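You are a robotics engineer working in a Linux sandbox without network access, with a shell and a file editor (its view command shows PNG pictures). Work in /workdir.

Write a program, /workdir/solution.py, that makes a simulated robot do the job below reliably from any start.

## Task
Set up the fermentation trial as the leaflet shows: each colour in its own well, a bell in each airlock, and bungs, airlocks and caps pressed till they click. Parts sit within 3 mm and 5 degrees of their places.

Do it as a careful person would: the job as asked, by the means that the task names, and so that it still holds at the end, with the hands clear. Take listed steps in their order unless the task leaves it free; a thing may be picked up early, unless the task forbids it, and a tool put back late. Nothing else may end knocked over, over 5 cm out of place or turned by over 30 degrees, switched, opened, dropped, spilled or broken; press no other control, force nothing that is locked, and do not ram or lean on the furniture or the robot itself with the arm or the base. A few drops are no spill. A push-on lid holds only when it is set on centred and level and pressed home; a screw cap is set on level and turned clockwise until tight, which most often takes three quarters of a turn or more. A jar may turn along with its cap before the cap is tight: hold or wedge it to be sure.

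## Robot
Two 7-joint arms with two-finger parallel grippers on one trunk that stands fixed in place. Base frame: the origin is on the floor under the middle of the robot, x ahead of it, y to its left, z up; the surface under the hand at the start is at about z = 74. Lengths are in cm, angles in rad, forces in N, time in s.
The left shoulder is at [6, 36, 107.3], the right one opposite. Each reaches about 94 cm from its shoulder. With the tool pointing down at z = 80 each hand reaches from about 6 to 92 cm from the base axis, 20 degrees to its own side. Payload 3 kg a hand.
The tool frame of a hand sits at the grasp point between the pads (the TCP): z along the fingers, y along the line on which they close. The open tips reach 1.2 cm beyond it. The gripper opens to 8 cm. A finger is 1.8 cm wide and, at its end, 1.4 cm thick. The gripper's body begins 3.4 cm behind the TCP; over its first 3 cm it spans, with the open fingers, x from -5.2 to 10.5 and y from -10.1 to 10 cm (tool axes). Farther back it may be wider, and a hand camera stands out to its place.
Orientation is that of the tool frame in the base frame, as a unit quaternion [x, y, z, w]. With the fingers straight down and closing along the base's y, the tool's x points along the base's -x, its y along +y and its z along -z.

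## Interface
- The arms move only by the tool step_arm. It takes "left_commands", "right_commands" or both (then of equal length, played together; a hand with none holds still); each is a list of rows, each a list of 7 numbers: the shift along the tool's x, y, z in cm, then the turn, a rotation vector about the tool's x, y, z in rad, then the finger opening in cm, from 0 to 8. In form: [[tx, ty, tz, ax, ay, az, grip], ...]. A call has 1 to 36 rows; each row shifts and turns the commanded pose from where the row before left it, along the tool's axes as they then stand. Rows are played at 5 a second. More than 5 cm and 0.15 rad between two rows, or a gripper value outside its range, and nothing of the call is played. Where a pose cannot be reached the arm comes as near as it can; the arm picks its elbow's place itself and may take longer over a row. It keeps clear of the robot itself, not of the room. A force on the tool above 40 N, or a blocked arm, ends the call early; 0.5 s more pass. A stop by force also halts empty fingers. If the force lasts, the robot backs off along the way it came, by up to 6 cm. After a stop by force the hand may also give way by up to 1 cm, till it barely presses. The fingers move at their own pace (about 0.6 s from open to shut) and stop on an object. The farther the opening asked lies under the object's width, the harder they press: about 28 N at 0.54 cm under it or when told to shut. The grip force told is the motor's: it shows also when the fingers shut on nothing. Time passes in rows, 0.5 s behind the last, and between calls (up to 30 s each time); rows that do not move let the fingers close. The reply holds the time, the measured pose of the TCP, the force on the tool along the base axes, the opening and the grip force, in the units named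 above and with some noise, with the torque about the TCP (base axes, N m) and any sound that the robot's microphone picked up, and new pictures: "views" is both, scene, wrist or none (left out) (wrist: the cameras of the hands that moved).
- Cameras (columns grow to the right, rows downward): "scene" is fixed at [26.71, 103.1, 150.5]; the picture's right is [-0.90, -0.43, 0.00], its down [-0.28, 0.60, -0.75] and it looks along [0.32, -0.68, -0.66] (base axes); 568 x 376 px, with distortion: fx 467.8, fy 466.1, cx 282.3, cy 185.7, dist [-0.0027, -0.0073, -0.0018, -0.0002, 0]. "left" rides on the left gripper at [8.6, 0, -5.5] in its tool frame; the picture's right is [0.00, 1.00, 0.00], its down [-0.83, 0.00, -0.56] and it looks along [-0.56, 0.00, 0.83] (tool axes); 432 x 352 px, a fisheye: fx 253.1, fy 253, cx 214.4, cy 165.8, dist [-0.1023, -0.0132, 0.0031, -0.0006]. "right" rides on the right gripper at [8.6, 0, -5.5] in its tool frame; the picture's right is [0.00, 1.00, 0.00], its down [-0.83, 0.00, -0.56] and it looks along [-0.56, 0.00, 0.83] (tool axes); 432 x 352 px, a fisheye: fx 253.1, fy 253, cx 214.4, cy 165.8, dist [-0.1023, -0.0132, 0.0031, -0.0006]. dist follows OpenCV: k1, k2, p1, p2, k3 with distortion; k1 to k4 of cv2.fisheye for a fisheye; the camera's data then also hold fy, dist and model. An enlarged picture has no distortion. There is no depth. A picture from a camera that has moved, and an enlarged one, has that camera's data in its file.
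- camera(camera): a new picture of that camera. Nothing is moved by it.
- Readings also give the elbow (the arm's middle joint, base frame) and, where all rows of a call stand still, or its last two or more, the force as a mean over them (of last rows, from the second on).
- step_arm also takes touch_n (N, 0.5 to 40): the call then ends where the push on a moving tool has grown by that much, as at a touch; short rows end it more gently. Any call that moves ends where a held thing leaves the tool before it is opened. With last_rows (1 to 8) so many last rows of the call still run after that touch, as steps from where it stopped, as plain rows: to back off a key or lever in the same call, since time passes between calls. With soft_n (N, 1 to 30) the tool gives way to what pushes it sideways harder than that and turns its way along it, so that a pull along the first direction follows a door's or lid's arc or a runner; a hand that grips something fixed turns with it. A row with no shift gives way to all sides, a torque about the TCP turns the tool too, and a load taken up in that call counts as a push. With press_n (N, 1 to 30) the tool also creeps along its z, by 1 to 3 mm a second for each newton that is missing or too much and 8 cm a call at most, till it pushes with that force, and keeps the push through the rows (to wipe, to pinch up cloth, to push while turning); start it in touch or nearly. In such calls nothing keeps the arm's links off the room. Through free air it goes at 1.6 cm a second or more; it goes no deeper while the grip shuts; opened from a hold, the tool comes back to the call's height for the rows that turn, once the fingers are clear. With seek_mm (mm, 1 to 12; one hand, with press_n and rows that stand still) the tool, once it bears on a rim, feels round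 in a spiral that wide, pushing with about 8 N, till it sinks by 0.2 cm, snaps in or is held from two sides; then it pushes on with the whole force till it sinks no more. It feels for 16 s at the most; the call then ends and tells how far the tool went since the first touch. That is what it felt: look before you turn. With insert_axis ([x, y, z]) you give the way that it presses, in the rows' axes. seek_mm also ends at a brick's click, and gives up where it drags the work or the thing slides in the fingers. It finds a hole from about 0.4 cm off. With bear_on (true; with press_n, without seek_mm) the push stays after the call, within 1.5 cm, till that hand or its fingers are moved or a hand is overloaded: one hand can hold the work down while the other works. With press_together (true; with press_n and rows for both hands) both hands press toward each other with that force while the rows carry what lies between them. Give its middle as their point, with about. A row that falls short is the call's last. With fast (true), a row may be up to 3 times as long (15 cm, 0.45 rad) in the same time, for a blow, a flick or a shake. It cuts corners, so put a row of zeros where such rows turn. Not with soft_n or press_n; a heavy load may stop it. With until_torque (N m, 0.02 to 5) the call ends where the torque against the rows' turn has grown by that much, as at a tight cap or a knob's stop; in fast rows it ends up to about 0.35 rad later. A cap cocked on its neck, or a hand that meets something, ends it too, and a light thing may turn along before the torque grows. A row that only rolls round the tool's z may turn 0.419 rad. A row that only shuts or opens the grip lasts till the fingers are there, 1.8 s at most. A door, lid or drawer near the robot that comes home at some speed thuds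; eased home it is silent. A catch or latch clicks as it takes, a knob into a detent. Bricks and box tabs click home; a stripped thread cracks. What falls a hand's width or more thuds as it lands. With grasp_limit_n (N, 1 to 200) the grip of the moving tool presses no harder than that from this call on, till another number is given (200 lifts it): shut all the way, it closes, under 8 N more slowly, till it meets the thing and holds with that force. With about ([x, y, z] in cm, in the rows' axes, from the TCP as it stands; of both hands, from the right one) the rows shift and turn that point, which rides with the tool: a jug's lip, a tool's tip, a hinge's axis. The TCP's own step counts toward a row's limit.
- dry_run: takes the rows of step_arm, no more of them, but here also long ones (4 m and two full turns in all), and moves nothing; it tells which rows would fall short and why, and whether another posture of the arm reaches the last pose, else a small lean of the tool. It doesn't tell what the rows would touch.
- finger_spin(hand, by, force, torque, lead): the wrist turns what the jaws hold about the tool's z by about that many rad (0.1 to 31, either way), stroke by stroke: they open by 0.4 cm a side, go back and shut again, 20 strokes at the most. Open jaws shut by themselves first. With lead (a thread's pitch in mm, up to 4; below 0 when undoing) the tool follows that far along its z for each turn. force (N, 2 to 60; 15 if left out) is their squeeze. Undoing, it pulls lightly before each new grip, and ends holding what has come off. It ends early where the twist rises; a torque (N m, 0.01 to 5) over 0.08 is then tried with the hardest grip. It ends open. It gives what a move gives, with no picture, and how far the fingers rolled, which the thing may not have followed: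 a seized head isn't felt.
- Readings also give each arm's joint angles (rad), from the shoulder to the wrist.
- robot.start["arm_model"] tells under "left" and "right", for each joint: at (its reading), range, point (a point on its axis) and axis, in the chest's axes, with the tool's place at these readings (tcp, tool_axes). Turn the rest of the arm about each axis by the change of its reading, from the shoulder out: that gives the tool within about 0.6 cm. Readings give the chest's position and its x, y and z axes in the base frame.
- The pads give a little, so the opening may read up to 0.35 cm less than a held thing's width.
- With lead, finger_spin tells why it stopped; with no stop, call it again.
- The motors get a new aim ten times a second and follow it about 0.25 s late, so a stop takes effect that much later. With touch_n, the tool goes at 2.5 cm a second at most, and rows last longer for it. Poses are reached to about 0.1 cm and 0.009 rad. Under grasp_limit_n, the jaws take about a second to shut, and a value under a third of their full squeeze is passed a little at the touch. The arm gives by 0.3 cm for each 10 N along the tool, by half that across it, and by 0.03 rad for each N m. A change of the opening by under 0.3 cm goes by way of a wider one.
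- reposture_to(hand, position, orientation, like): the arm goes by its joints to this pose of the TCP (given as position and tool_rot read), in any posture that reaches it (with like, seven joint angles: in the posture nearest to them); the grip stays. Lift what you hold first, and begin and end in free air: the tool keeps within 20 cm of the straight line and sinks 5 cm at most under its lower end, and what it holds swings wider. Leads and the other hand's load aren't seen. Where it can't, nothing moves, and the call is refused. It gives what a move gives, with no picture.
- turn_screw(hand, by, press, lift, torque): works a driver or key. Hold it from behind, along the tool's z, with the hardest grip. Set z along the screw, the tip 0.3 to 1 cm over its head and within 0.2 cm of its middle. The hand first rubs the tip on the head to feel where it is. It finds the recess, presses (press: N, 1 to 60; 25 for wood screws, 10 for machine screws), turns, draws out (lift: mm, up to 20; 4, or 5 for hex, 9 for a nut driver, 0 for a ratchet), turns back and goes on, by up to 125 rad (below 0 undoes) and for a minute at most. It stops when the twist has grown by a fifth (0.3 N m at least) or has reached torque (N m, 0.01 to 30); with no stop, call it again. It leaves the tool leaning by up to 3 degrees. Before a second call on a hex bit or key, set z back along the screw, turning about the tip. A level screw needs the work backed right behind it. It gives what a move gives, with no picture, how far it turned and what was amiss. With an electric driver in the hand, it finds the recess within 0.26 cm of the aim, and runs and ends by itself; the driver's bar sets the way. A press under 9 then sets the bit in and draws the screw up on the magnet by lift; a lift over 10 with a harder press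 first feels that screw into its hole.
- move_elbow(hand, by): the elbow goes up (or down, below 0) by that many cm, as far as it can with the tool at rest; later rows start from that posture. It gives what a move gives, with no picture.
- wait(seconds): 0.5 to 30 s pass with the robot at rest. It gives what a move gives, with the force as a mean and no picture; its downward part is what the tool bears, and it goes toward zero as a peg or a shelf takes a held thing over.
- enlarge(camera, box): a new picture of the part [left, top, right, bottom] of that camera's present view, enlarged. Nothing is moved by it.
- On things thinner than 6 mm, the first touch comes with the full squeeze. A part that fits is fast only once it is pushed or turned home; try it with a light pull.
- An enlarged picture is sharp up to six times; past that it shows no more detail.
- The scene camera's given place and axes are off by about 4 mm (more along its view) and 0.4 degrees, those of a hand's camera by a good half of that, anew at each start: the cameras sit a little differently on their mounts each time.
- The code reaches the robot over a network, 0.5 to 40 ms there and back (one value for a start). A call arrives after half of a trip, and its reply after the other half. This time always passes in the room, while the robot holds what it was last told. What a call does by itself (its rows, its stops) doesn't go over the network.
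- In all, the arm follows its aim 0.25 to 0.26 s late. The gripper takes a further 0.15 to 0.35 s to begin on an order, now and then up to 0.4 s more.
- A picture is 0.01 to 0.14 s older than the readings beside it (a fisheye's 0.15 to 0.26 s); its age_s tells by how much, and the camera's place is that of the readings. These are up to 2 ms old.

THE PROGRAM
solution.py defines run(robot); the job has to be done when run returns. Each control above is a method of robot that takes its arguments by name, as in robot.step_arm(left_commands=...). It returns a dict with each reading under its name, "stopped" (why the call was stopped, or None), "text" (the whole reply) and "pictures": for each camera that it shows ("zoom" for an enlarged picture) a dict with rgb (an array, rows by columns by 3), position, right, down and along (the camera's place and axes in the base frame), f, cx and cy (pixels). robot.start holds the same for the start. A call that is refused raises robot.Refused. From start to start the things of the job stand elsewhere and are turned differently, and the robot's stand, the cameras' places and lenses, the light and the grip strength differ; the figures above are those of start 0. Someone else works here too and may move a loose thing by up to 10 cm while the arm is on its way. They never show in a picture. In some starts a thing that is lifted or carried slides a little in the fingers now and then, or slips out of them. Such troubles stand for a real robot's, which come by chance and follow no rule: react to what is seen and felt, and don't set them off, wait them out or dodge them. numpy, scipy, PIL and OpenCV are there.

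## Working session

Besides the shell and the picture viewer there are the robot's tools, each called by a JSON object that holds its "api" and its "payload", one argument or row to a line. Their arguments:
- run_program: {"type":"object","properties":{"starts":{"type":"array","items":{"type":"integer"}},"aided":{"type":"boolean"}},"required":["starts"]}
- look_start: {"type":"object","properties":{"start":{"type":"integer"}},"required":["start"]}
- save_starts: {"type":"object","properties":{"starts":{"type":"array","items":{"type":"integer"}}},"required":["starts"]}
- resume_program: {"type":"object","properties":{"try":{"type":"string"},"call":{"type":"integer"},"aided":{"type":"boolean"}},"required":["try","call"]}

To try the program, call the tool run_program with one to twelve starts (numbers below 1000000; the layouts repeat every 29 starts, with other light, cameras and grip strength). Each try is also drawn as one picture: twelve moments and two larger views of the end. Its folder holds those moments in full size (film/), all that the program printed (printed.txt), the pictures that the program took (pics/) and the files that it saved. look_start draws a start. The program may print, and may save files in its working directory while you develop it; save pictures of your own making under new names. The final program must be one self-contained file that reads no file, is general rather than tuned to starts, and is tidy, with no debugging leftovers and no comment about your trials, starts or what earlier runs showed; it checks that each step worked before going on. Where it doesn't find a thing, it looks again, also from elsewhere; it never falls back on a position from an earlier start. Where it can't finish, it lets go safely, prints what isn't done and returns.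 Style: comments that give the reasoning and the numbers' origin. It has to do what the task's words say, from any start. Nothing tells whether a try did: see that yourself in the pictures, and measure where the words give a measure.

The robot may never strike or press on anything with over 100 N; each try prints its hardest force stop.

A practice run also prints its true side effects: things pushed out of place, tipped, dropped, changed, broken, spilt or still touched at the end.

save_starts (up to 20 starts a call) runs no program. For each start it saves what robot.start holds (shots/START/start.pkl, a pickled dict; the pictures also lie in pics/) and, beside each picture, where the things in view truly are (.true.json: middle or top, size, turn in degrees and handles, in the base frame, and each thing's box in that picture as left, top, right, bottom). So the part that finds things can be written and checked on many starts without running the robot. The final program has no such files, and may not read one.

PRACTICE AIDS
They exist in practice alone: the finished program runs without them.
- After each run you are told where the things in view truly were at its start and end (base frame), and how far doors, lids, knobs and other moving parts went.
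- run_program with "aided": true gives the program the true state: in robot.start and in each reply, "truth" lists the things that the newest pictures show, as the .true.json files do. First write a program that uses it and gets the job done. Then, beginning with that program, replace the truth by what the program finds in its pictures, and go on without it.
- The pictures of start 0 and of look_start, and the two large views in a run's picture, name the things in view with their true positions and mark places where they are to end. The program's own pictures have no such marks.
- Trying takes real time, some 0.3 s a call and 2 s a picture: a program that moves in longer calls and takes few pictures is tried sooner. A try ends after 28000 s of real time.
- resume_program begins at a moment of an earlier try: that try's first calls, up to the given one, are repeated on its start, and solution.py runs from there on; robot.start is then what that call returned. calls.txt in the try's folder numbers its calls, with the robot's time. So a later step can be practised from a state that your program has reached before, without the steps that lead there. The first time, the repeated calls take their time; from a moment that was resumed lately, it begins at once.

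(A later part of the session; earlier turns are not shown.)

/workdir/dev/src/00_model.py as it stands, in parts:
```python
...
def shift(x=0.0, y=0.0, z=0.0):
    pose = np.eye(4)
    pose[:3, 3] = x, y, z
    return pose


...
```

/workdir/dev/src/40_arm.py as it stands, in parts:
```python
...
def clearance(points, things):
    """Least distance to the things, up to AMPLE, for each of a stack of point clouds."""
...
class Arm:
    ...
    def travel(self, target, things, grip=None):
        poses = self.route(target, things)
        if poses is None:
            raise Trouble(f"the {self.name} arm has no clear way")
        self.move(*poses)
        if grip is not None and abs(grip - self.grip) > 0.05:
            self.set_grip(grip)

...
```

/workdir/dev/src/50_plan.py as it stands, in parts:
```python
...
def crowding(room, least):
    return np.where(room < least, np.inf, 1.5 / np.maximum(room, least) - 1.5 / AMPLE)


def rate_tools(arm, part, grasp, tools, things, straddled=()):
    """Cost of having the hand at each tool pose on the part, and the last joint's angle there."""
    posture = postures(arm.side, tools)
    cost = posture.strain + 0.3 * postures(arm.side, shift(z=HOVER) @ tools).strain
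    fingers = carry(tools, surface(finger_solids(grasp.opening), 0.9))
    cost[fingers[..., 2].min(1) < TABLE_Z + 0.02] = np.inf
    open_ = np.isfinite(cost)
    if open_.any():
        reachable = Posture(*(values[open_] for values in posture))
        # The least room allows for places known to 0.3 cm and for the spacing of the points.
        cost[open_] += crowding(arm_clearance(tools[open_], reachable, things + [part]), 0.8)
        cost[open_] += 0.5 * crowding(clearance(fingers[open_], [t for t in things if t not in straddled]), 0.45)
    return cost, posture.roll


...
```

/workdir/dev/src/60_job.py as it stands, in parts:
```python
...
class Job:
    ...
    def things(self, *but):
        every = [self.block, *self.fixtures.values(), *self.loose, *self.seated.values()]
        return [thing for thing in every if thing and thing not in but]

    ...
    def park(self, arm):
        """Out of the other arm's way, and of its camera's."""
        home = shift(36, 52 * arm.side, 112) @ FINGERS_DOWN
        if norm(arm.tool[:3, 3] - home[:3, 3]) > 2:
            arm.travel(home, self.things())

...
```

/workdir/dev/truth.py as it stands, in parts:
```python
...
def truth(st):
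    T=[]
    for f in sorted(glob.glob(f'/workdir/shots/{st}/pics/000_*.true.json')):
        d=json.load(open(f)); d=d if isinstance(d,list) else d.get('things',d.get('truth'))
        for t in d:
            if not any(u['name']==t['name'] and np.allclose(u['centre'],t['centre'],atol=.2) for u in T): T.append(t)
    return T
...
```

```bash
cd /workdir/dev; cat src/60_job.py; cat build.py x_log.py lib.py truth.py t4.py
```

```text
# ---------------------------------------------------------------- the job

# A slot is a kind of part and the well that it belongs to, in the leaflet's order.  The middle
# well comes first, while the hand still has room on both sides of it.
STEPS = [[(kind, well) for well in ((1,) if kind == "plate" else (1, 0, 2))] for kind in JOINTS]
ATTEMPTS = 7
SURVEY_Z = 108.0        # clears the leaflet, which is the tallest thing


class Changed(Trouble):
    """The table is no longer as it was last seen."""


class Job:
    def __init__(self, robot):
        self.arms = [Arm(robot, "left"), Arm(robot, "right")]
        self.table = self.block = None
        self.fixtures = {}      # by kind: things that only have to be kept clear of
        self.loose = []         # parts on the table
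        self.seated = {}        # parts in place, by slot
        self.surveys = 0

    def things(self, *but):
        every = [self.block, *self.fixtures.values(), *self.loose, *self.seated.values()]
        return [thing for thing in every if thing and thing not in but]

    def parts_for(self, slot):
        kind, well = slot
        return [part for part in self.loose
                if part.kind == kind and (kind in ("plate", "bell") or part.colour == self.block.rings[well])]

    def base_of(self, slot):
        return self.seated.get((JOINTS[slot[0]].base, slot[1]), self.block)

    def goal(self, slot):
        """The part of this slot as it will sit, built up from what is already there."""
        kind, well = slot
        joint = JOINTS[kind]
        if joint.base == "block":
            origin = (self.block.pose @ shift(x=WELLS[well]))[:3, 3]
        else:
            below = (joint.base, well)
            origin = (self.seated.get(below) or self.goal(below)).pose[:3, 3]
        heading = np.degrees(np.arctan2(self.block.pose[1, 0], self.block.pose[0, 0]))
        colour = {"plate": None, "bell": YELLOW}.get(kind, self.block.rings[well])
        return Thing(kind, colour, shift(*origin) @ shift(z=joint.height) @ turn("z", heading))

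    def name(self, slot):
        return "the plate" if slot[0] == "plate" else f"the {slot[0]} of the {COLOUR_NAMES[self.block.rings[slot[1]]]} well"

    # ------------------------------------------------------------ looking

    def park(self, arm):
        """Out of the other arm's way, and of its camera's."""
        home = shift(36, 52 * arm.side, 112) @ FINGERS_DOWN
        if norm(arm.tool[:3, 3] - home[:3, 3]) > 2:
            arm.travel(home, self.things())

    def engage(self, arm):
        for other in self.arms:
            if other is not arm:
                self.park(other)

    def survey_views(self):
        """Pictures of the whole table; every other survey looks from other places and sides."""
        again = self.surveys % 2
        self.surveys += 1
        views = []
        for arm, lanes in zip(self.arms, ((52, 18), (-38, -8))):
            if arm.held:
                continue
            self.engage(arm)
            stations = [(36, 0), (56, 0), (74, -15)] if not again else [(48, 0), (64, 20), (76, 20)]
            for lane, order in zip(lanes, (stations, stations[::-1])):
                for x, tilt in order:
                    heading = turn("z", 180 - 60 * arm.side) if again and tilt else np.eye(4)
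                    tool = shift(x, lane + 6 * again * arm.side, SURVEY_Z) @ heading @ turn("y", tilt) @ FINGERS_DOWN
                    if arm.route(tool, self.things()):
                        arm.travel(tool, self.things(), grip=8.0)
                        arm.settle()
                        views.append(arm.look())
        return views

    def calibrate(self, arm):
        """Find the camera's error on its mount from views of the block's rings from all sides."""
        # The parts are not known yet, so stay above the tallest of them.
        things = self.things() + [Thing("canopy", pose=shift(60, 0, TABLE_Z))]
        centre = (self.block.pose @ shift(z=BLOCK_TOP))[:3, 3]
        tools = np.array([shift(*centre) @ turn("z", spin) @ turn("y", tilt) @ FINGERS_DOWN
                          @ shift(*(-CAMERA_PLACE - far * CAMERA_SIGHT))
                          for spin in range(0, 360, 15) for tilt, far in ((-20, 34), (0, 26), (25, 24), (50, 26))])
        posture = postures(arm.side, tools)
        usable = (posture.strain < 1.5) & (arm_clearance(tools, posture, things) > 2.5)
        tools, rolls = tools[usable], posture.roll[usable]
        chosen = [np.abs(rolls).argmin()]
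        while len(chosen) < 6:      # each as unlike the others as can be
            chosen.append(np.min([norm(rotation_vector(np.linalg.inv(tools[i]) @ tools)) for i in chosen], 0).argmax())
        self.engage(arm)
        views = []
        for i in sorted(chosen, key=lambda i: rolls[i]):
            if arm.route(tools[i], things):
                arm.travel(tools[i], things)
                arm.settle()
                views.append(arm.zoom(carry(self.block.pose, edges_of(self.block, None)[:, :3]), 1.0))
        arm.travel(shift(z=8) @ arm.command @ shift(z=-4), things)
        fit = Fit(self.block, views, [0.5, 0.5, 0.1, 0.002, 0.002, 0.03], camera=arm.camera)
        if len(views) < 4 or fit.support < 0.6:
            raise Changed(f"the {arm.name} camera could not be calibrated on the block")
        self.block.pose = fit.pose

    def sharpen(self, thing, views):
        """Improve on a rough place of a thing that rests level."""
        fit = Fit(thing, views, [0.6, 0.6, 0.03, 0, 0, 0.03 if thing.kind not in PROFILES else 0], self.things(thing))
        if fit.support > 0.4:
            thing.pose = fit.pose
        return fit.support > 0.4

    def first_survey(self):
        views = self.survey_views()
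        for arm in self.arms:
            arm.camera.balance([view for view in views if view.camera is arm.camera])
        self.table = Table(views)
        self.block = find_block(views, self.table)
        if not self.block:
            raise Changed("the block is not in sight")
        self.locate(views, with_parts=False)
        for arm in self.arms[::-1]:
            self.calibrate(arm)
        self.locate(views)

    def survey(self):
        views = self.survey_views()
        before = self.block.pose
        self.loose = []
        if not self.sharpen(self.block, views):
            found = find_block(views, self.table)
            if found:
                self.block.pose = found.pose if found.rings == self.block.rings else found.pose @ turn("z", 180)
                self.sharpen(self.block, views)
        for part in self.seated.values():
            part.pose = self.block.pose @ np.linalg.inv(before) @ part.pose
        self.locate(views)

    def locate(self, views, with_parts=True):
        """Find anew all that is neither seated nor held; the big things first, as they hide the small."""
        self.loose = []
        built = [self.block, *self.seated.values()]
        placed_kinds = [part.kind for part in built] + [arm.held.kind for arm in self.arms if arm.held]
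        if "plate" not in placed_kinds:
            plate = find_plate(views, built, self.table)
            if plate:
                self.sharpen(plate, views)
                self.loose.append(plate)
                if plate.pose[2, 3] > TABLE_Z + STAND_TOP / 2:
                    self.fixtures["stand"] = Thing("stand", pose=shift(z=-STAND_TOP) @ plate.pose)
        for kind, find in (("leaflet", find_leaflet), ("rack", find_rack)):
            thing = find(views, self.things(self.fixtures.get(kind), self.fixtures.get("rack")), self.table)
            if thing:
                self.fixtures[kind] = thing
                self.sharpen(thing, views)
        if not with_parts:
            return
        for part in find_parts(views, self.things(), self.table):
            have = [other for other in self.things() + [arm.held for arm in self.arms if arm.held]
                    if (other.kind, other.colour) == (part.kind, part.colour)]
            if len(have) < (3 if part.kind == "bell" else 1):
                self.loose.append(part)

    def check_surroundings(self, arm):
        """Raise Changed if the hand camera shows something where the table should be bare."""
        view = arm.look()
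        for centre, area, counts in patches(view, view.labels(self.things(), self.table)):
            if counts[DARK] < 0.7 * counts.sum() and norm(view.ground(centre, TABLE_Z) - arm.tool[:3, 3]) < 35:
                raise Changed(f"something unknown lies near {view.ground(centre, TABLE_Z)[:2].round()}")

    def measure(self, arm, thing, spread, others, frame=None, near=None):
        """Fit a thing in an enlarged picture of it, or of its edges within near = (point, distance)."""
        points = visible_edges(thing, arm.view_from(arm.tool), others)[:, :3]
        if near:
            points = points[norm(points - near[0]) < near[1]]
        if len(points) < 8:
            points = thing.middle()[None]
        return Fit(thing, [arm.zoom(points, 0.4 + 1.5 * max(spread[:3]))], spread, others, frame)

    # ------------------------------------------------------------ picking up

    def pick(self, part, move):
        arm, grasp = move.arm, move.grasp
        self.engage(arm)
        others = self.things(part)
        arm.travel(shift(z=HOVER) @ move.tool, self.things(), grip=grasp.opening)
        arm.settle()
        self.check_surroundings(arm)
        level = part.kind in PROFILES and abs(part.pose[2, 2]) > 0.7
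        fit = self.measure(arm, part, [0.5, 0.5, 0.03, 0.003, 0.003, 0 if level else 0.03 if part.kind == "plate" else 0.15], others)
        if fit.support < 0.55:
            raise Changed(f"the {part} is not where it was seen")
        tool = fit.pose @ np.linalg.inv(part.pose) @ move.tool
        part.pose = fit.pose
        if np.isinf(rate_tools(arm, part, grasp, (shift(z=0.05) @ tool)[None], others)[0][0]):
            raise Trouble(f"seen from close by, the {part} needs another grasp")
        arm.move(shift(z=HOVER - 1) @ tool, pace=2)
        if arm.play([tool], touch_n=3.5) and arm.tool[2, 3] > tool[2, 3] + 0.25:
            raise Changed(f"the hand touched something on its way down to the {part}")
        arm.set_grip(0.0)
        if not -0.5 < arm.opening - grasp.width < 0.4:
            arm.set_grip(grasp.opening)
            raise Changed(f"the fingers shut to {arm.opening} cm on the {part}")
        self.loose.remove(part)
        # The fingers centre and square the part; along them it stays as it was.
        ideal = np.linalg.inv(tool) @ part.pose
        miss = np.linalg.inv(arm.tool) @ tool
        arm.held = part.at(motion(miss[:3, 3] * [1, 0, 1], rotation_vector(miss) * [0, 1, 0]) @ ideal)
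        arm.grasp = grasp
        arm.move(shift(z=HOVER) @ arm.command, pace=1.5)

    def holding(self, arm):
        """Whether the part is still between the fingers."""
        return arm.opening > arm.grasp.width - 0.9

    def measure_held(self, arm):
        """Parts can slide between the pads, and turn about the line on which they close."""
        fit = self.measure(arm, arm.held.at(arm.tool @ arm.held.pose), [0.35, 0.03, 0.35, 0.005, 0.07, 0.005], [], arm.tool)
        if fit.support < 0.45:
            raise Trouble(f"the {arm.held} cannot be made out in the fingers")
        arm.held.pose = np.linalg.inv(arm.tool) @ fit.pose

    def held_grasp(self, arm):
        return arm.grasp._replace(pose=np.linalg.inv(arm.held.pose))

    def let_go(self, arm):
        arm.set_grip(arm.grasp.opening - 0.3)
        part, arm.held = arm.held.at(arm.tool @ arm.held.pose), None
        arm.move(shift(z=HOVER) @ arm.command, pace=1.5)
        return part

    # ------------------------------------------------------------ putting down and seating

    def set_down(self, arm, slot):
        """Put the held part on open table, from where it can be taken to its seat."""
        part, grasp = arm.held.at(arm.tool @ arm.held.pose), self.held_grasp(arm)
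        plan = self.relay(part, [Move(0, arm, grasp._replace(pose=shift(z=0.1) @ grasp.pose), None, arm.roll)], slot)
        if not plan:
            raise Trouble(f"there is no place to put the {part} down")
        rest = plan[1]
        move = best_move(arm, rest.at(shift(z=0.1) @ rest.pose), grasp, self.things())
        goal = shift(z=-0.1) @ move.tool @ arm.held.pose
        arm.travel(shift(z=HOVER) @ move.tool, self.things())
        arm.settle()
        self.measure_held(arm)
        tool = goal @ np.linalg.inv(arm.held.pose)
        arm.move(shift(z=HOVER - 1) @ tool, shift(z=1.0) @ tool, pace=2)
        arm.play([shift(z=-0.4) @ tool], pace=0.15, touch_n=2)
        self.loose.append(self.let_go(arm).at(goal))

    def sighting(self, arm, tool, base, near):
        """A pose close to tool from which the held part does not hide its seat."""
        aside = unit(tool[:3, 1] * [1, 1, 0])
        ahead = np.cross(UP, aside)
        steps = np.array([a * ahead + b * aside for a in (0, -3, 3, -6, 6) for b in (0, -4, 4, -7, 7)])
        tools = np.array([shift(*step) @ tool for step in steps])
        posture = postures(arm.side, tools)
        room = np.minimum(arm_clearance(tools, posture, self.things()), clearance(carry(tools, arm.outline()), self.things()))
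        merit = np.full(len(tools), -np.inf)
        for i in np.flatnonzero(np.isfinite(posture.strain) & (room > 1.0)):
            points = visible_edges(base, arm.view_from(tools[i]), self.hiding(base) + [arm.held.at(tools[i] @ arm.held.pose)])[:, :3]
            merit[i] = (norm(points - near[0]) < near[1]).sum() * (1 - 0.04 * norm(steps[i]))
        return tools[merit.argmax()]

    def hiding(self, thing):
        """What can hide a thing; an airlock's clear cup hides nothing of the bell in it."""
        return [other for other in self.things(thing) if (thing.kind, other.kind) != ("bell", "airlock")]

    def seat_move(self, arm, slot):
        """Where the hand has to be for the held part to be seated; None if it cannot be."""
        goal, grasp = self.goal(slot), self.held_grasp(arm)
        lowest = carry(grasp.pose, surface(finger_solids(grasp.width), 2.0))[:, 2].min()
        if slot[0] == "bell":       # it is let go with the fingers just over the airlock's rim
            goal.pose = shift(z=JOINTS["bell"].entry + 0.15 - lowest) @ goal.pose
        return best_move(arm, goal, grasp, self.things(), self.stack(slot)) if grasp.final else None

    def stack(self, slot):
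        return [part for (kind, well), part in self.seated.items() if well == slot[1] and kind != "plate"] if slot[0] != "plate" else []

    def seat(self, arm, slot, move):
        joint, base = JOINTS[slot[0]], self.base_of(slot)
        goal = self.goal(slot)
        mouth = goal.pose[:3, 3] + joint.entry * UP
        near = (mouth, 30.0 if slot[0] == "plate" else 5.0)
        spin = np.linalg.inv(goal.pose) @ move.tool @ arm.held.pose
        spin[:3, 3] = 0
        over = shift(z=joint.entry + 4) @ goal.pose @ spin @ np.linalg.inv(arm.held.pose)
        arm.travel(self.sighting(arm, over, base, near), self.things())
        arm.settle()
        self.measure_held(arm)
        held = arm.held.at(arm.tool @ arm.held.pose)
        yaw = 0.01 if slot[0] == "plate" else 0.002 * (base is self.block)
        fit = self.measure(arm, base, [0.2, 0.2, 0.02, 0.002, 0.002, yaw], self.hiding(base) + [held], near=near)
        if fit.support < 0.4:
            raise Changed(f"the {base} is not where it was")
        base.pose = fit.pose
        tool = self.goal(slot).pose @ spin @ np.linalg.inv(arm.held.pose)
        self.lower(arm, slot, tool)
        self.let_go(arm)
        self.inspect(arm, slot)

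    def lower(self, arm, slot, tool):
        """Lower the held part until it is home, with the hand at tool."""
        joint = JOINTS[slot[0]]
        stop = 0.0
        if slot[0] == "bell":
            lowest = carry(tool, surface(finger_solids(arm.opening), 2.0))[:, 2].min()
            stop = self.goal(slot).pose[2, 3] + joint.entry + 0.15 - lowest
        arm.move(shift(z=max(arm.tool[2, 3] - tool[2, 3] - 1, joint.entry + 2)) @ tool, shift(z=joint.entry + 0.6) @ tool, pace=1.5)
        # The hand gives by 0.05 cm for each newton, so the aim lies that much beyond the seat.
        beyond = 0 if slot[0] == "bell" else 0.3 + 0.05 * joint.push
        arm.play([shift(z=stop - beyond) @ tool], pace=0.2, touch_n=joint.push)
        clicked = self.clicked(arm)

        def gap():
            return arm.tool[2, 3] - tool[2, 3] - stop

        if not clicked and gap() > 0.3 and self.holding(arm):       # caught on an edge: feel for the opening
            arm.play([arm.command] * 3, press_n=max(joint.push, 8), seek_mm=4, insert_axis=[*map(float, -arm.tool[2, :3])])
            clicked = self.clicked(arm)
        if joint.clicks and not clicked and gap() < 0.6:
            arm.play([shift(z=-2.0) @ arm.command], pace=0.15, touch_n=28)
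            clicked = self.clicked(arm)
        if not self.holding(arm) or (not clicked and gap() > 0.3):
            raise Trouble(f"{self.name(slot)} did not go in; {gap():.1f} cm are missing")

    @staticmethod
    def clicked(arm):
        return "snap" in str(arm.reply.get("heard"))

    def inspect(self, arm, slot):
        """After letting go, see that the part sits in its place."""
        goal = self.goal(slot)
        arm.settle()
        fit = self.measure(arm, goal, [0.1, 0.1, 0.3, 0.02, 0.02, 0], self.hiding(goal),
                           near=(goal.middle() + goal.height() / 2 * UP, 30.0 if slot[0] == "plate" else 6.0))
        self.seated[slot] = goal

    # ------------------------------------------------------------ deciding what to do

    def transfer(self, part, slot, things):
        """The best pick from which the part can be seated directly, or None."""
        goal = self.goal(slot)
        if slot[0] == "bell":
            goal.pose = shift(z=JOINTS["bell"].entry + 0.15 - HANDLES["bell"].lowest) @ goal.pose
        stack = [thing for thing in things if thing.kind in PROFILES and slot[0] != "plate"
                 and norm((thing.pose - goal.pose)[:2, 3]) < 1]
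        return best_transfer(possible_picks(self.arms, part, things, True), goal, things, stack)

    def scene_for(self, slot, part):
        """The things as they will stand when the slot's turn has come."""
        earlier = [other for step in STEPS[:list(JOINTS).index(slot[0])] for other in step if other not in self.seated]
        gone = [part] + [loose for other in earlier for loose in self.parts_for(other)]
        return self.things(*gone) + [self.goal(other) for other in earlier]

    def relay(self, part, picks, slot):
        """A pick and a free place by way of which the part can reach its slot, or None."""
        plans = []
        for count, rest in enumerate(free_places(part, self.things(part), self.table)[:60]):
            if plans and count > 10:
                break
            there = best_transfer(picks, rest, self.things(part))
            onward = there and self.transfer(rest, slot, self.scene_for(slot, part))
            if onward:
                plans.append((there.cost + onward.cost + 0.05 * count, there, rest))
        return min(plans, key=lambda plan: plan[0])[1:] if plans else None

    def relocate(self, part, slot):
        picks = possible_picks(self.arms, part, self.things(part))
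        plan = picks and self.relay(part, picks, slot)
        if plan:
            self.pick(part, plan[0])
            self.set_down(plan[0].arm, slot)
        return bool(plan)

    def slot_of(self, part):
        return next(slot for step in STEPS for slot in step if slot not in self.seated and part in self.parts_for(slot))

    def make_room(self):
        """Fetch now what the growing assembly would put out of the hands' reach."""
        for part in list(self.loose):
            slot = self.slot_of(part)
            scene = self.scene_for(slot, part)
            if not possible_picks(self.arms, part, scene, final_only=part.kind == "plate"):
                self.relocate(part, slot)

    def advance(self, slots):
        """One action towards filling one of these slots."""
        for arm in self.arms:
            if arm.held:
                self.loose.append(arm.held)
                slot = self.slot_of(arm.held)
                self.loose.pop()
                slot = self.wanted if self.wanted in slots and self.wanted[0] == slot[0] == "bell" else slot
                move = slot in slots and self.seat_move(arm, slot)
                return self.seat(arm, slot, move) if move else self.set_down(arm, slot)
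        wanted = [(slot, part) for slot in slots for part in self.parts_for(slot)]
        if not wanted:
            raise Changed(f"{self.name(slots[0])} is not in sight")
        for slot, part in wanted:
            move = self.transfer(part, slot, self.things(part))
            if move:
                self.wanted = slot
                return self.pick(part, move)
        for slot, part in wanted:
            if self.relocate(part, slot):
                return None
        for slot, part in wanted:      # hemmed in: move a neighbour aside
            for other in sorted(self.loose, key=lambda other: norm(other.middle() - part.middle()))[1:4]:
                if possible_picks(self.arms, part, self.things(part, other)) and self.relocate(other, self.slot_of(other)):
                    return None
        raise Changed(f"no grasp was found for {self.name(slots[0])}")

    def recover(self, trouble):
        """Get the hands clear, and look again if anything may have moved."""
        print(f"Trouble: {trouble}.")
        changed = isinstance(trouble, Changed)
        for arm in self.arms:
            if arm.held and not self.holding(arm):
                print(f"The {arm.held} slipped out of the fingers.")
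                arm.held, changed = None, True
            if arm.tool[2, 3] < 100:
                arm.play([shift(z=5) @ arm.command], pace=1.5)
        if changed:
            self.survey()

    def work(self):
        self.first_survey()
        self.make_room()
        for step in STEPS:
            troubles = 0
            while slots := [slot for slot in step if slot not in self.seated]:
                try:
                    self.advance(slots)
                except Trouble as trouble:
                    troubles += 1
                    if troubles > ATTEMPTS:
                        raise
                    self.recover(trouble)


def run(robot):
    job = Job(robot)
    job.work()
    for arm in job.arms:
        job.park(arm)
import glob,sys
src=''.join(open(f).read() for f in sorted(glob.glob('/workdir/dev/src/*.py')))
for extra in sys.argv[1:]: src+='\n\n'+open('/workdir/dev/'+extra).read()
open('/workdir/solution.py','w').write(src)
# ---- development logging (not part of the final program)
import pickle as _pk, time as _time, traceback as _tb
_LOG=[]; _J=[None]
def _t(): return max(a.reply['time_s'] for a in _J[0].arms)
def _pv(v): return dict(pic={k:x for k,x in v.picture.items()},tool=v.tool,arm=[a.name for a in _J[0].arms if a.camera is v.camera][0],opening=v.opening_,corr=v.camera.correction,gain=v.camera.gain)
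_vi=View.__init__
def _vinit(s,picture,camera,tool,opening): _vi(s,picture,camera,tool,opening); s.opening_=opening
View.__init__=_vinit
def _pt(t): return dict(kind=t.kind,colour=t.colour,pose=t.pose,rings=t.rings)
_fi=Fit.__init__
def _finit(s,thing,views,spread,others=(),frame=None,camera=None):
    _fi(s,thing,views,spread,others,frame,camera)
    who=_tb.extract_stack(limit=4); who=who[-3].name if who[-2].name=='measure' else who[-2].name
    print(f'  [{len(_LOG)}] t{_t():.0f} {who} {thing} sup {s.support:.2f}/{s.samples} d {s.state[:3].round(2)} r {s.state[3:6].round(3)} at {s.thing.middle().round(2)}'+(f' cam {s.state[6:].round(3)}' if camera else ''))
    _LOG.append(dict(type='fit',who=who,thing=_pt(thing),views=[_pv(v) for v in views] if who!='sharpen' else [],spread=spread,others=[_pt(o) for o in others],frame=frame,pose=s.pose,support=s.support,t=_t()))
Fit.__init__=_finit
_lo=Job.locate
def _locate(s,views,*a,**k):
    _lo(s,views,*a,**k)
    print(f' [{len(_LOG)}] LOCATE',len(s.loose),' | '.join(f'{p} {p.middle()[:2].round(1)} {p.score:.2f}'+('' if p.pose[2,2]>.9 else f' axis{p.pose[:3,2].round(1)}') for p in s.loose))
    _LOG.append(dict(type='locate',views=[_pv(v) for v in views],things=[_pt(o) for o in s.things()],seated={k:_pt(v) for k,v in s.seated.items()}))
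Job.locate=_locate
_lk=Arm.look
def _look(s):
    v=_lk(s)
    if _tb.extract_stack(limit=2)[0].name!='survey_views': _LOG.append(dict(type='look',views=[_pv(v)],things=[_pt(o) for o in _J[0].things()],t=_t()))
    return v
Arm.look=_look
_pl=Arm.play
def _play(s,poses,pace=4.8,**o):
    r=_pl(s,poses,pace,**o); rep=s.reply
    if o or r or rep.get('heard'): print(f'    t{_t():.0f} {s.name} {({k:v for k,v in o.items() if k!="insert_axis"})} left {(poses[-1][:3,3]-s.tool[:3,3]).round(2)} F {rep[s.name+"_contact_force"]} open {s.opening} heard {rep.get("heard")} stop {str(r)[:110]}')
    return r
Arm.play=_play
_pi=Job.pick
def _pick(s,part,move):
    g=move.grasp; print(f'PICK t{_t():.0f} {part} at {part.middle().round(1)} {move.arm.name} cost {move.cost:.1f} tilt {np.degrees(np.arctan2(g.pose[2,0],-g.pose[2,2])):.0f} final {g.final} roll {move.roll:.1f}')
    _pi(s,part,move); print('    grip',move.arm.opening)
Job.pick=_pick
_ji=Job.__init__
def _jinit(s,robot): _J[0]=s; _ji(s,robot)
Job.__init__=_jinit
_run=run
def run(robot):
    np.set_printoptions(suppress=True,linewidth=250); t=_time.process_time()
    try: _run(robot)
    except Exception: print(_tb.format_exc()[-1500:])
    finally:
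        for e in _LOG:
            for v in e['views']:
                if not isinstance(v['pic']['rgb'],bytes): v['pic']['rgb']=cv2.imencode('.jpg',v['pic']['rgb'],[1,97,cv2.IMWRITE_JPEG_SAMPLING_FACTOR,cv2.IMWRITE_JPEG_SAMPLING_FACTOR_444])[1].tobytes()
        _pk.dump(_LOG,open('log.pkl','wb'))
        print('END seated',len(_J[0].seated),'cpu',round(_time.process_time()-t))
import glob,pickle,sys,time,numpy as np
from PIL import Image
sys.path.insert(0,'/workdir/dev')
for f in sorted(glob.glob('/workdir/dev/src/*.py')): exec(compile(open(f).read(),f,'exec'))
from show import sheet
def tool_of(read,h): return motion(read[h+'_position'],Rotation.from_quat(read[h+'_tool_rot']).as_rotvec())
def load_views(run,cams=None,balance=True):
    S=pickle.load(open(f'/workdir/runs/{run}/shots.pkl','rb')); cams=cams or {'left':Camera(),'right':Camera()}
    V=[]
    for s in S:
        if s['cam']=='scene': V.append(None); continue
        v=View(s['pic'],cams[s['cam']],tool_of(s['read'],s['cam']),s['read'][s['cam']+'_opening']); v.shot=s; V.append(v)
    if balance:
        for c in cams.values():
            vs=[v for v in V if v and v.camera is c and v.fisheye]
            if vs: c.balance(vs)
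    return V
LC=np.array([(150,128,95),(255,0,0),(0,200,0),(0,0,255),(255,255,0),(230,230,230),(0,0,0),(90,0,90)],np.uint8)
def draw(view,things,others=(),k=1):
    im=np.clip(view.picture['rgb']*view.camera.gain,0,255).astype(np.uint8).copy()
    if k>1: im=cv2.resize(im,None,fx=k,fy=k,interpolation=cv2.INTER_CUBIC)
    for th in things:
        r=visible_edges(th,view,[o for o in others if o is not th])
        for u in view.project(r[:,:3]): cv2.circle(im,tuple(np.rint(((u+.5)*k-.5)*16).astype(int)),16,(255,255,0) if th.kind!='bell' else (255,0,255),-1,cv2.LINE_AA,4)
    return im
def yaw_of(p): return round(float(np.degrees(np.arctan2(p[1,0],p[0,0]))),2)
import json,glob,numpy as np
def truth(st):
    T=[]
    for f in sorted(glob.glob(f'/workdir/shots/{st}/pics/000_*.true.json')):
        d=json.load(open(f)); d=d if isinstance(d,list) else d.get('things',d.get('truth'))
        for t in d:
            if not any(u['name']==t['name'] and np.allclose(u['centre'],t['centre'],atol=.2) for u in T): T.append(t)
    return T
if __name__=='__main__':
    for st in range(20):
        T=truth(st); s=[]
        for t in T:
            c=t['centre']; d=min(np.hypot(c[0]-6,c[1]-36),np.hypot(c[0]-6,c[1]+36)); 
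            if t['name'] in('bottle block','neck plate'): s.append(f"{t['name'][:5]}({c[0]:.0f},{c[1]:.0f},{t['yaw']:.0f})")
            elif d>74 or t['tilt']>3: s.append(f"{t['name'].replace('label ','').replace('airlock bell','bell').replace('dust ','')}({c[0]:.0f},{c[1]:.0f}|{d:.0f}{' T%d'%t['tilt'] if t['tilt']>3 else ''})")
        print(st,len(T),' '.join(s))
# offline planning on the surveyed layouts
from lib import *
class FakeRobot:
    def __init__(s,st): s.start=pickle.load(open(f'/workdir/shots/{st}/start.pkl','rb'))
for st in map(int,sys.argv[1:]):
    job=Job(FakeRobot(st)); V=load_views(f'011_start{st}')
    for a in job.arms: a.roll=0
    job.table=Table(V); job.block=find_block(V,job.table); job.sharpen(job.block,V); job.locate(V)
    print('START',st,{k:(v.pose[:2,3].round(1),yaw_of(v.pose)) for k,v in job.fixtures.items()})
    for part in sorted(job.loose,key=lambda p:list(JOINTS).index(p.kind)):
        t=time.time(); slot=job.slot_of(part); m=job.transfer(part,slot,job.scene_for(slot,part)); tag=''
        if not m:
            picks=possible_picks(job.arms,part,job.things(part)); r=picks and job.relay(part,picks,slot); m=r and r[0]; tag=f'RELAY {r and r[1].pose[:2,3]} later-picks {len(possible_picks(job.arms,part,job.scene_for(slot,part)))}'
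        if tag or m.cost>3: print('  ',part,part.middle().round(),tag,m and f'{m.arm.name} cost {m.cost:.1f} tilt {np.degrees(np.arctan2(m.grasp.pose[2,0],-m.grasp.pose[2,2])):.0f}',f'{time.time()-t:.1f}s')
```

View /workdir/start0/pics/000_scene.png

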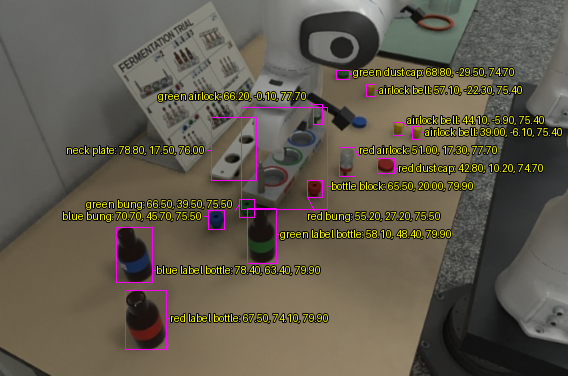

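```bash
cd /workdir/dev; python truth.py; python -c "
from truth import *
for t in truth(0): print({k:v for k,v in t.items() if k not in ('box',)})
"; cat show.py; ls /workdir/runs /workdir/shots
```

```text
0 16 bottl(66,20,-90) neck (79,18,-85) blue bottle(78,63|77)
1 16 bottl(53,7,17) neck (79,2,-88) bell(88,-24|83)
2 16 bottl(60,6,82) neck (89,6,-90) bell(80,-13|77) blue bottle(88,29|82) red airlock(78,8|77) green cap(78,-3|79)
3 16 bottl(49,12,180) neck (74,8,-87) bell(82,-9|81) green airlock(84,-27|78)
4 16 bottl(53,-4,-7) neck (78,-1,-86) green bottle(78,20|74) green airlock(91,-25|85) blue airlock(85,-32|79)
5 16 bottl(68,21,-93) neck (78,19,-87) bell(86,-7|85) green bottle(77,60|75) bell(80,-29|75)
6 16 bottl(67,6,-94) neck (78,6,-89) red airlock(87,-28|81) blue airlock(94,-31|89)
7 16 bottl(56,11,-15) neck (78,4,-91) red airlock(95,-33|89) green airlock(90,-27|85)
8 16 bottl(57,-0,44) neck (77,-3,-90) blue bottle(86,38|80) green airlock(94,-32|88)
9 16 bottl(71,4,-80) neck (83,6,-90) red bottle(83,37|77) bell(87,-30|82) bell(89,-23|84) red airlock(85,-35|79 T90) blue airlock(84,-16|80)
10 16 bottl(66,14,-92) neck (78,9,-94) green airlock(94,-17|90) blue bung(81,33|75) blue airlock(95,-30|89)
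11 16 bottl(67,19,-90) neck (78,20,-89) blue airlock(90,-18|86)
12 16 bottl(61,14,-90) neck (78,15,-90) bell(84,-23|80) red airlock(87,-9|86)
13 16 bottl(50,3,-8) neck (78,0,-90) green bottle(90,38|84) blue bottle(80,42|74)
14 16 bottl(66,11,-98) neck (78,11,-88) green airlock(94,-19|90)
15 16 bottl(56,9,-1) neck (81,9,-86) red airlock(88,-16|84) green airlock(90,-24|85)
16 16 bottl(71,11,-94) neck (82,6,-87) blue bung(85,38|79)
17 16 bottl(78,6,-90) neck (89,12,-89) green bottle(82,46|77) bell(86,-35|80) bell(81,-36|75) blue bung(82,27|77)
18 16 bottl(64,9,-90) neck (77,10,-84) bell(91,-34|85) green cap(90,-12|88)
19 16 bottl(73,7,-86) neck (85,12,-90) blue bottle(81,46|76) red bung(81,32|75)
{'name': 'bottle block', 'centre': [65.5, 20.0, 79.9], 'size': [32.0, 8.8, 11.8], 'yaw': -90.0, 'tilt': 0, 'foot_top_z': [74.0, 85.8]}
{'name': 'neck plate', 'centre': [78.8, 17.5, 76.0], 'size': [31.4, 5.5, 0.8], 'yaw': -85.0, 'tilt': 0, 'foot_top_z': [75.6, 76.4]}
{'name': 'red label bottle', 'centre': [67.5, 74.1, 79.9], 'size': [5.6, 5.6, 11.8], 'yaw': 67.0, 'tilt': 0, 'foot_top_z': [74.0, 85.8]}
{'name': 'airlock bell', 'centre': [57.1, -22.3, 75.4], 'size': [2.2, 2.2, 2.9], 'yaw': 53.0, 'tilt': 0, 'foot_top_z': [74.0, 76.9]}
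{'name': 'green label bottle', 'centre': [58.1, 48.4, 79.9], 'size': [5.6, 5.6, 11.8], 'yaw': 6.0, 'tilt': 0, 'foot_top_z': [74.0, 85.8]}
{'name': 'airlock bell', 'centre': [39.0, -6.1, 75.4], 'size': [2.2, 2.2, 2.9], 'yaw': -107.0, 'tilt': 0, 'foot_top_z': [74.0, 76.9]}
{'name': 'blue label bottle', 'centre': [78.4, 63.4, 79.9], 'size': [5.6, 5.6, 11.8], 'yaw': 150.0, 'tilt': 0, 'foot_top_z': [74.0, 85.8]}
{'name': 'airlock bell', 'centre': [44.1, -5.9, 75.4], 'size': [2.2, 2.2, 2.9], 'yaw': 52.0, 'tilt': 0, 'foot_top_z': [74.0, 76.9]}
{'name': 'red bung', 'centre': [55.2, 27.2, 75.5], 'size': [3.3, 3.1, 3.1], 'yaw': -74.0, 'tilt': 0, 'foot_top_z': [74.0, 77.1]}
{'name': 'red airlock', 'centre': [51.0, 17.3, 77.7], 'size': [3.3, 3.3, 7.4], 'yaw': -98.0, 'tilt': 0, 'foot_top_z': [74.0, 81.4]}
{'name': 'red dust cap', 'centre': [42.8, 10.2, 74.7], 'size': [4.1, 4.1, 1.4], 'yaw': -25.0, 'tilt': 0, 'foot_top_z': [74.0, 75.4]}
{'name': 'green bung', 'centre': [66.5, 39.5, 75.5], 'size': [3.3, 3.1, 3.1], 'yaw': 10.0, 'tilt': 0, 'foot_top_z': [74.0, 77.1]}
{'name': 'green airlock', 'centre': [66.2, -0.1, 77.7], 'size': [3.3, 3.3, 7.4], 'yaw': 27.0, 'tilt': 0, 'foot_top_z': [74.0, 81.4]}
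{'name': 'green dust cap', 'centre': [68.8, -29.5, 74.7], 'size': [4.1, 4.1, 1.4], 'yaw': -119.0, 'tilt': 0, 'foot_top_z': [74.0, 75.4]}
{'name': 'blue bung', 'centre': [70.7, 45.7, 75.5], 'size': [3.3, 3.1, 3.1], 'yaw': 27.0, 'tilt': 0, 'foot_top_z': [74.0, 77.1]}
{'name': 'blue airlock', 'centre': [71.7, -2.7, 77.7], 'size': [3.3, 3.3, 7.4], 'yaw': 0.0, 'tilt': 0, 'foot_top_z': [74.0, 81.4]}
import sys,pickle,numpy as np,cv2
from PIL import Image
def sheet(ims,n,out,size=None):
    if size: ims=[cv2.resize(i,(size,int(size*i.shape[0]/i.shape[1])),interpolation=cv2.INTER_AREA) for i in ims]
    h=max(i.shape[0] for i in ims);w=max(i.shape[1] for i in ims)
    S=np.zeros((h*((len(ims)+n-1)//n),w*n,3),np.uint8)
    for k,i in enumerate(ims): S[h*(k//n):h*(k//n)+i.shape[0],w*(k%n):w*(k%n)+i.shape[1]]=i
    Image.fromarray(S).save(out)
if __name__=='__main__':
    S=pickle.load(open(f'runs/{sys.argv[1]}/shots.pkl','rb'));print(len(S))
    idx=eval(sys.argv[2]) if len(sys.argv)>2 else range(len(S))
    sheet([S[i]['pic']['rgb'] for i in idx if i<len(S)],5,'pics/s.png',340)
/workdir/runs:
002_start0
003_start9
004_start0
005_start0
006_start0
007_start0
008_start0
009_start0
010_start0
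011_start10
011_start12
011_start13
011_start14
011_start17
011_start2
011_start5
011_start9
012_start13

/workdir/shots:
0
1
10
11
12
13
14
15
16
17
18
19
2
3
4
5
6
7
8
9
```

```bash
cd /workdir/dev; python - <<'E'
import re
p='src/50_plan.py'; s=open(p).read()
s=s.replace("""        cost[open_] += 0.5 * crowding(clearance(fingers[open_], [t for t in things if t not in straddled]), 0.45)
""","""        beside = [thing for thing in things if thing not in straddled and (thing.kind, part.kind) != ("stand", "plate")]
        cost[open_] += 0.5 * crowding(clearance(fingers[open_], beside), 0.45)
""")
open(p,'w').write(s)
p='src/60_job.py'; s=open(p).read()
s=s.replace("        self.surveys = 0\n","        self.surveys = 0\n        self.wanted = None\n")
open(p,'w').write(s)
E
timeout 550 python t4.py 2 5 9 10 12 13 14 17 2>&1 | tail -60
```

```text
START 2 {'stand': (array([89.5,  5.9]), 90.21), 'leaflet': (array([95.5,  5.4]), -91.31), 'rack': (array([ 85.1, -26.7]), 90.73)}
   plate [89.  6. 76.] RELAY [] later-picks 0 [] 0.1s
   blue cap [ 88. -40.  75.]  right cost 4.1 tilt 30 0.2s
START 5 {'stand': (array([77.9, 18.9]), 92.64), 'leaflet': (array([85.2, 28.8]), -92.71), 'rack': (array([ 75.9, -12.2]), 89.9)}
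   plate [78. 19. 76.] RELAY [42.  0.] later-picks 1 left cost 1.1 tilt -0 1.7s
START 9 {'stand': (array([83. ,  5.2]), 90.81), 'leaflet': (array([90.5,  5.4]), -91.74), 'rack': (array([ 79., -30.]), 85.91)}
   plate [83.  5. 76.] RELAY [ 42. -12.] later-picks 3 left cost 2.6 tilt 20 1.2s
START 10 {'stand': (array([77.5,  8.7]), 85.52), 'leaflet': (array([86.3, 13.7]), -93.66), 'rack': (array([ 75.9, -22.2]), 90.14)}
   plate [78.  9. 76.] RELAY [38. 20.] later-picks 6 left cost 1.9 tilt -0 1.8s
   green airlock [ 94. -18.  78.] RELAY [] later-picks 0 [] 0.3s
   blue airlock [ 95. -30.  78.]  right cost 5.0 tilt -40 0.2s
START 12 {'stand': (array([78.1, 14.8]), 89.93), 'leaflet': (array([85.4, 26.4]), -84.75), 'rack': (array([ 75.9, -17.1]), 89.37)}
START 13 {'stand': (array([78.4, -0.4]), 89.73), 'leaflet': (array([83.4, -0.7]), -89.26), 'rack': (array([ 76. , -32.1]), 89.78)}
   plate [78. -0. 76.] RELAY [38. 32.] later-picks 11 right cost 1.7 tilt -10 1.4s
START 14 {'stand': (array([77.5, 10.8]), 91.57), 'leaflet': (array([84.5,  6.7]), -91.59), 'rack': (array([ 76. , -22.4]), 89.98)}
   plate [77. 11. 76.] RELAY [34. -8.] later-picks 4 left cost 1.3 tilt -0 1.4s
   green airlock [ 94. -19.  78.] RELAY [] later-picks 0 [] 0.4s
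START 17 {'stand': (array([89.1, 12. ]), 90.85), 'leaflet': (array([95.3, 10.6]), -86.65), 'rack': (array([ 86.4, -22. ]), 89.84)}
   plate [89. 12. 76.] RELAY [] later-picks 0 [] 0.1s
```

```bash
cd /workdir/dev; python build.py x_log.py; python -m py_compile ../solution.py && echo ok
```

```text
ok
```

{"api": "run_program", "payload": {
  "starts": [0],
  "aided": true
}}

```text
start 0: the program ran to its end; ended at 113 s after 56 calls; force stops 0; side effects: none; picture: runs/013_start0/film.png
truly, at the start (base frame, cm): bottle block middle [65.5, 20.0, 79.9], turned -90.0 degrees; neck plate middle [78.8, 17.5, 76.0], turned -85.0 degrees; red label bottle middle [67.5, 74.1, 79.9], turned 67.0 degrees; airlock bell middle [57.1, -22.3, 75.4], turned 53.0 degrees; green label bottle middle [58.1, 48.4, 79.9], turned 6.0 degrees; airlock bell middle [39.0, -6.1, 75.4], turned -107.0 degrees; blue label bottle middle [78.4, 63.4, 79.9], turned 150.0 degrees; airlock bell middle [44.1, -5.9, 75.4], turned 52.0 degrees; red bung middle [55.2, 27.2, 75.5], turned -74.0 degrees; red airlock middle [51.0, 17.3, 77.7], turned -98.0 degrees; red dust cap middle [42.8, 10.2, 74.7], turned -25.0 degrees; green bung middle [66.5, 39.5, 75.5], turned 10.0 degrees; green airlock middle [66.2, -0.1, 77.7], turned 27.0 degrees; green dust cap middle [68.8, -29.5, 74.7], turned -119.0 degrees; blue bung middle [70.7, 45.7, 75.5], turned 27.0 degrees; blue airlock middle [71.7, -2.7, 77.7], turned 0.0 degrees
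truly, at the end (base frame, cm): bottle block middle [65.5, 20.0, 79.9], turned -90.0 degrees; neck plate middle [78.8, 17.5, 76.0], turned -85.0 degrees; red label bottle middle [67.5, 74.1, 79.9], turned 67.0 degrees; airlock bell middle [57.1, -22.3, 75.4], turned 53.0 degrees; green label bottle middle [58.1, 48.4, 79.9], turned 6.0 degrees; airlock bell middle [39.0, -6.1, 75.4], turned -107.0 degrees; blue label bottle middle [78.4, 63.4, 79.9], turned 150.0 degrees; airlock bell middle [44.1, -5.9, 75.4], turned 52.0 degrees; red bung middle [55.2, 27.2, 75.5], turned -74.0 degrees; red airlock middle [51.0, 17.3, 77.7], turned -98.0 degrees; red dust cap middle [42.8, 10.2, 74.7], turned -25.0 degrees; green bung middle [66.5, 39.5, 75.5], turned 10.0 degrees; green airlock middle [66.2, -0.1, 77.7], turned 27.0 degrees; green dust cap middle [68.8, -29.5, 74.7], turned -119.0 degrees; blue bung middle [70.7, 45.7, 75.5], turned 27.0 degrees; blue airlock middle [71.7, -2.7, 77.7], turned 0.0 degrees
  [0] t61 sharpen plate sup 0.91/1809 d [ 0.06 -0.07 -0.34] r [ 0.    -0.    -0.019] at [78.56 17.43 75.66]
  [1] t61 sharpen leaflet sup 0.99/927 d [ 0.23 -0.3   0.1 ] r [-0.    -0.     0.017] at [ 87.23  12.7  114.1 ]
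  [2] t61 sharpen rack sup 0.81/468 d [ 0.37 -0.01 -0.37] r [ 0.     0.    -0.002] at [ 76.37 -12.01  75.28]
 [3] LOCATE 1 plate [78.6 17.4] 0.00
Traceback (most recent call last):
  File "solution.py", line 1623, in run
    try: _run(robot)
         ~~~~^^^^^^^
  File "solution.py", line 1573, in run
    job.work()
    ~~~~~~~~^^
  File "solution.py", line 1557, in work
    self.first_survey()
    ~~~~~~~~~~~~~~~~~^^
  File "solution.py", line 1252, in first_survey
    self.calibrate(arm)
    ~~~~~~~~~~~~~~^^^^^
  File "solution.py", line 1229, in calibrate
    arm.travel(shift(z=8) @ arm.command @ shift(z=-4), things)
    ~~~~~~~~~~^^^^^^^^^^^^^^^^^^^^^^^^^^^^^^^^^^^^^^^^^^^^^^^^
  File "solution.py", line 960, in travel
    raise Trouble(f"the {self.name} arm has no clear way")
<run_path>.Trouble: the right arm has no clear way

END seated 0 cpu 10
```

```bash
cd /workdir/dev; python - <<'E'
p='src/60_job.py'; s=open(p).read()
s=s.replace("""        arm.travel(shift(z=8) @ arm.command @ shift(z=-4), things)
""","""        self.park(arm, things)
""")
s=s.replace("""    def park(self, arm):
""","""    def park(self, arm, things=None):
""").replace("arm.travel(home, self.things())","arm.travel(home, things or self.things())")
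s=s.replace("[0.6, 0.6, 0.03, 0, 0, 0.03 if","[0.6, 0.6, 0, 0, 0, 0.03 if")
open(p,'w').write(s)
E
python build.py x_log.py
```

```text
(no output)
```

{"api": "run_program", "payload": {
  "starts": [0],
  "aided": true
}}

```text
start 0: the program ran to its end; ended at 196 s after 86 calls; force stops 0; side effects: ft plate is still touched; picture: runs/014_start0/film.png
truly, at the start (base frame, cm): bottle block middle [65.5, 20.0, 79.9], turned -90.0 degrees; neck plate middle [78.8, 17.5, 76.0], turned -85.0 degrees; red label bottle middle [67.5, 74.1, 79.9], turned 67.0 degrees; airlock bell middle [57.1, -22.3, 75.4], turned 53.0 degrees; green label bottle middle [58.1, 48.4, 79.9], turned 6.0 degrees; airlock bell middle [39.0, -6.1, 75.4], turned -107.0 degrees; blue label bottle middle [78.4, 63.4, 79.9], turned 150.0 degrees; airlock bell middle [44.1, -5.9, 75.4], turned 52.0 degrees; red bung middle [55.2, 27.2, 75.5], turned -74.0 degrees; red airlock middle [51.0, 17.3, 77.7], turned -98.0 degrees; red dust cap middle [42.8, 10.2, 74.7], turned -25.0 degrees; green bung middle [66.5, 39.5, 75.5], turned 10.0 degrees; green airlock middle [66.2, -0.1, 77.7], turned 27.0 degrees; green dust cap middle [68.8, -29.5, 74.7], turned -119.0 degrees; blue bung middle [70.7, 45.7, 75.5], turned 27.0 degrees; blue airlock middle [71.7, -2.7, 77.7], turned 0.0 degrees
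truly, at the end (base frame, cm): bottle block middle [65.5, 20.0, 79.9], turned -90.0 degrees; neck plate middle [57.0, -7.3, 90.7], turned -128.0 degrees; red label bottle middle [67.5, 74.1, 79.9], turned 67.0 degrees; airlock bell middle [57.1, -22.3, 75.4], turned 53.0 degrees; green label bottle middle [58.1, 48.4, 79.9], turned 6.0 degrees; airlock bell middle [39.0, -6.1, 75.4], turned -107.0 degrees; blue label bottle middle [78.4, 63.4, 79.9], turned 150.0 degrees; airlock bell middle [44.1, -5.9, 75.4], turned 52.0 degrees; red bung middle [55.2, 27.2, 75.5], turned -74.0 degrees; red airlock middle [51.0, 17.3, 77.7], turned -98.0 degrees; red dust cap middle [42.8, 10.2, 74.7], turned -25.0 degrees; green bung middle [66.5, 39.5, 75.5], turned 10.0 degrees; green airlock middle [66.2, -0.1, 77.7], turned 27.0 degrees; green dust cap middle [68.8, -29.5, 74.7], turned -119.0 degrees; blue bung middle [70.7, 45.7, 75.5], turned 27.0 degrees; blue airlock middle [71.7, -2.7, 77.7], turned 0.0 degrees
rpen rack sup 0.70/467 d [ 0.14 -0.02 -0.  ] r [0.    0.    0.002] at [ 76.14 -12.02  75.65]
 [3] LOCATE 1 plate [78.4 17.4] 0.00
  [4] t117 calibrate block sup 0.98/1472 d [ 0.44  0.   -0.03] r [-0.     0.001 -0.001] at [65.44 20.   79.87] cam [-0.131  0.013 -0.228  0.003  0.001  0.002]
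  [5] t161 calibrate block sup 1.00/1476 d [0.13 0.02 0.04] r [-0.     0.001 -0.002] at [65.57 20.02 79.92] cam [ 0.18   0.223 -0.152 -0.004 -0.005 -0.001]
  [6] t161 sharpen plate sup 0.96/1802 d [ 0.07 -0.18 -0.  ] r [ 0.    -0.     0.023] at [78.57 17.32 76.  ]
  [7] t161 sharpen leaflet sup 0.98/914 d [-0.02  0.15  0.  ] r [ 0.    -0.     0.015] at [ 87.48  12.65 114.  ]
  [8] t161 sharpen rack sup 0.85/465 d [ 0.07 -0.14 -0.  ] r [ 0.     0.    -0.004] at [ 76.07 -12.14  75.65]
 [9] LOCATE 16 plate [78.6 17.3] 0.00 | red bung [55.3 27.1] 0.87 | red cap [42.6 10.1] 0.86 | green bung [66.6 39.3] 0.80 | green cap [ 68.7 -29.7] 0.79 | blue cap [54.8 -5.3] 0.77 | yellow bell [ 56.9 -22.4] 0.76 | blue airlock [71.6 -3. ] 0.74 | green airlock [66.2 -0.2] 0.74 | yellow bell [43.9 -6. ] 0.73 | blue bottle [78.5 63.4] 0.73 | blue bung [70.8 45.6] 0.72 | red airlock [50.9 17.3] 0.72 | yellow bell [39.  -6.1] 0.72 | red bottle [67.3 74.3] 0.70 | green bottle [58.3 48.4] 0.67
PICK t161 plate at [78.6 17.3 76. ] left cost 0.9 tilt -0 final True roll -1.2
  [11] t185 pick plate sup 1.00/156 d [0.28 0.16 0.  ] r [ 0.001  0.    -0.   ] at [78.85 17.48 76.  ]
    t188 left {'touch_n': 3.5} left [ 0.06  0.03 -0.07] F [-0.3, -0.3, -0.3] open 7.3 heard None stop None
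    grip 5.45
Traceback (most recent call last):
  File "solution.py", line 1623, in run
    try: _run(robot)
         ~~~~^^^^^^^
  File "solution.py", line 1573, in run
    job.work()
    ~~~~~~~~^^
  File "solution.py", line 1558, in work
    self.make_room()
    ~~~~~~~~~~~~~~^^
  File "solution.py", line 1514, in make_room
    self.relocate(part, slot)
    ~~~~~~~~~~~~~^^^^^^^^^^^^
  File "solution.py", line 1502, in relocate
    self.set_down(plan[0].arm, slot)
    ~~~~~~~~~~~~~^^^^^^^^^^^^^^^^^^^
  File "solution.py", line 1372, in set_down
    arm.travel(shift(z=HOVER) @ move.tool, self.things())
    ~~~~~~~~~~^^^^^^^^^^^^^^^^^^^^^^^^^^^^^^^^^^^^^^^^^^^
  File "solution.py", line 961, in travel
    self.move(*poses)
    ~~~~~~~~~^^^^^^^^
  File "solution.py", line 931, in move
    raise Trouble(f"the {self.name} arm stopped short ({stopped})")
<run_path>.Trouble: the left arm stopped short (None)

END seated 0 cpu 28
```

```bash
cd /workdir; tail -12 runs/014_start0/calls.txt | cut -c1-400; ls runs/014_start0 runs/014_start0/film
```

```text
75 155.6 s enlarge
76 160.7 s step_arm
77 182.1 s step_arm
78 183.0 s step_arm
79 184.6 s wait
80 184.6 s camera
81 184.7 s enlarge
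82 185.6 s step_arm
83 188.5 s step_arm
84 190.2 s step_arm
85 191.7 s step_arm
86 195.9 s step_arm
runs/014_start0:
calls.txt
film
film.png
log.pkl
pics
printed.txt
solution.py

runs/014_start0/film:
00_0s.png
01_14s.png
02_27s.png
03_48s.png
04_61s.png
05_83s.png
06_96s.png
07_108s.png
08_124s.png
09_149s.png
10_182s.png
11_196s.png
```

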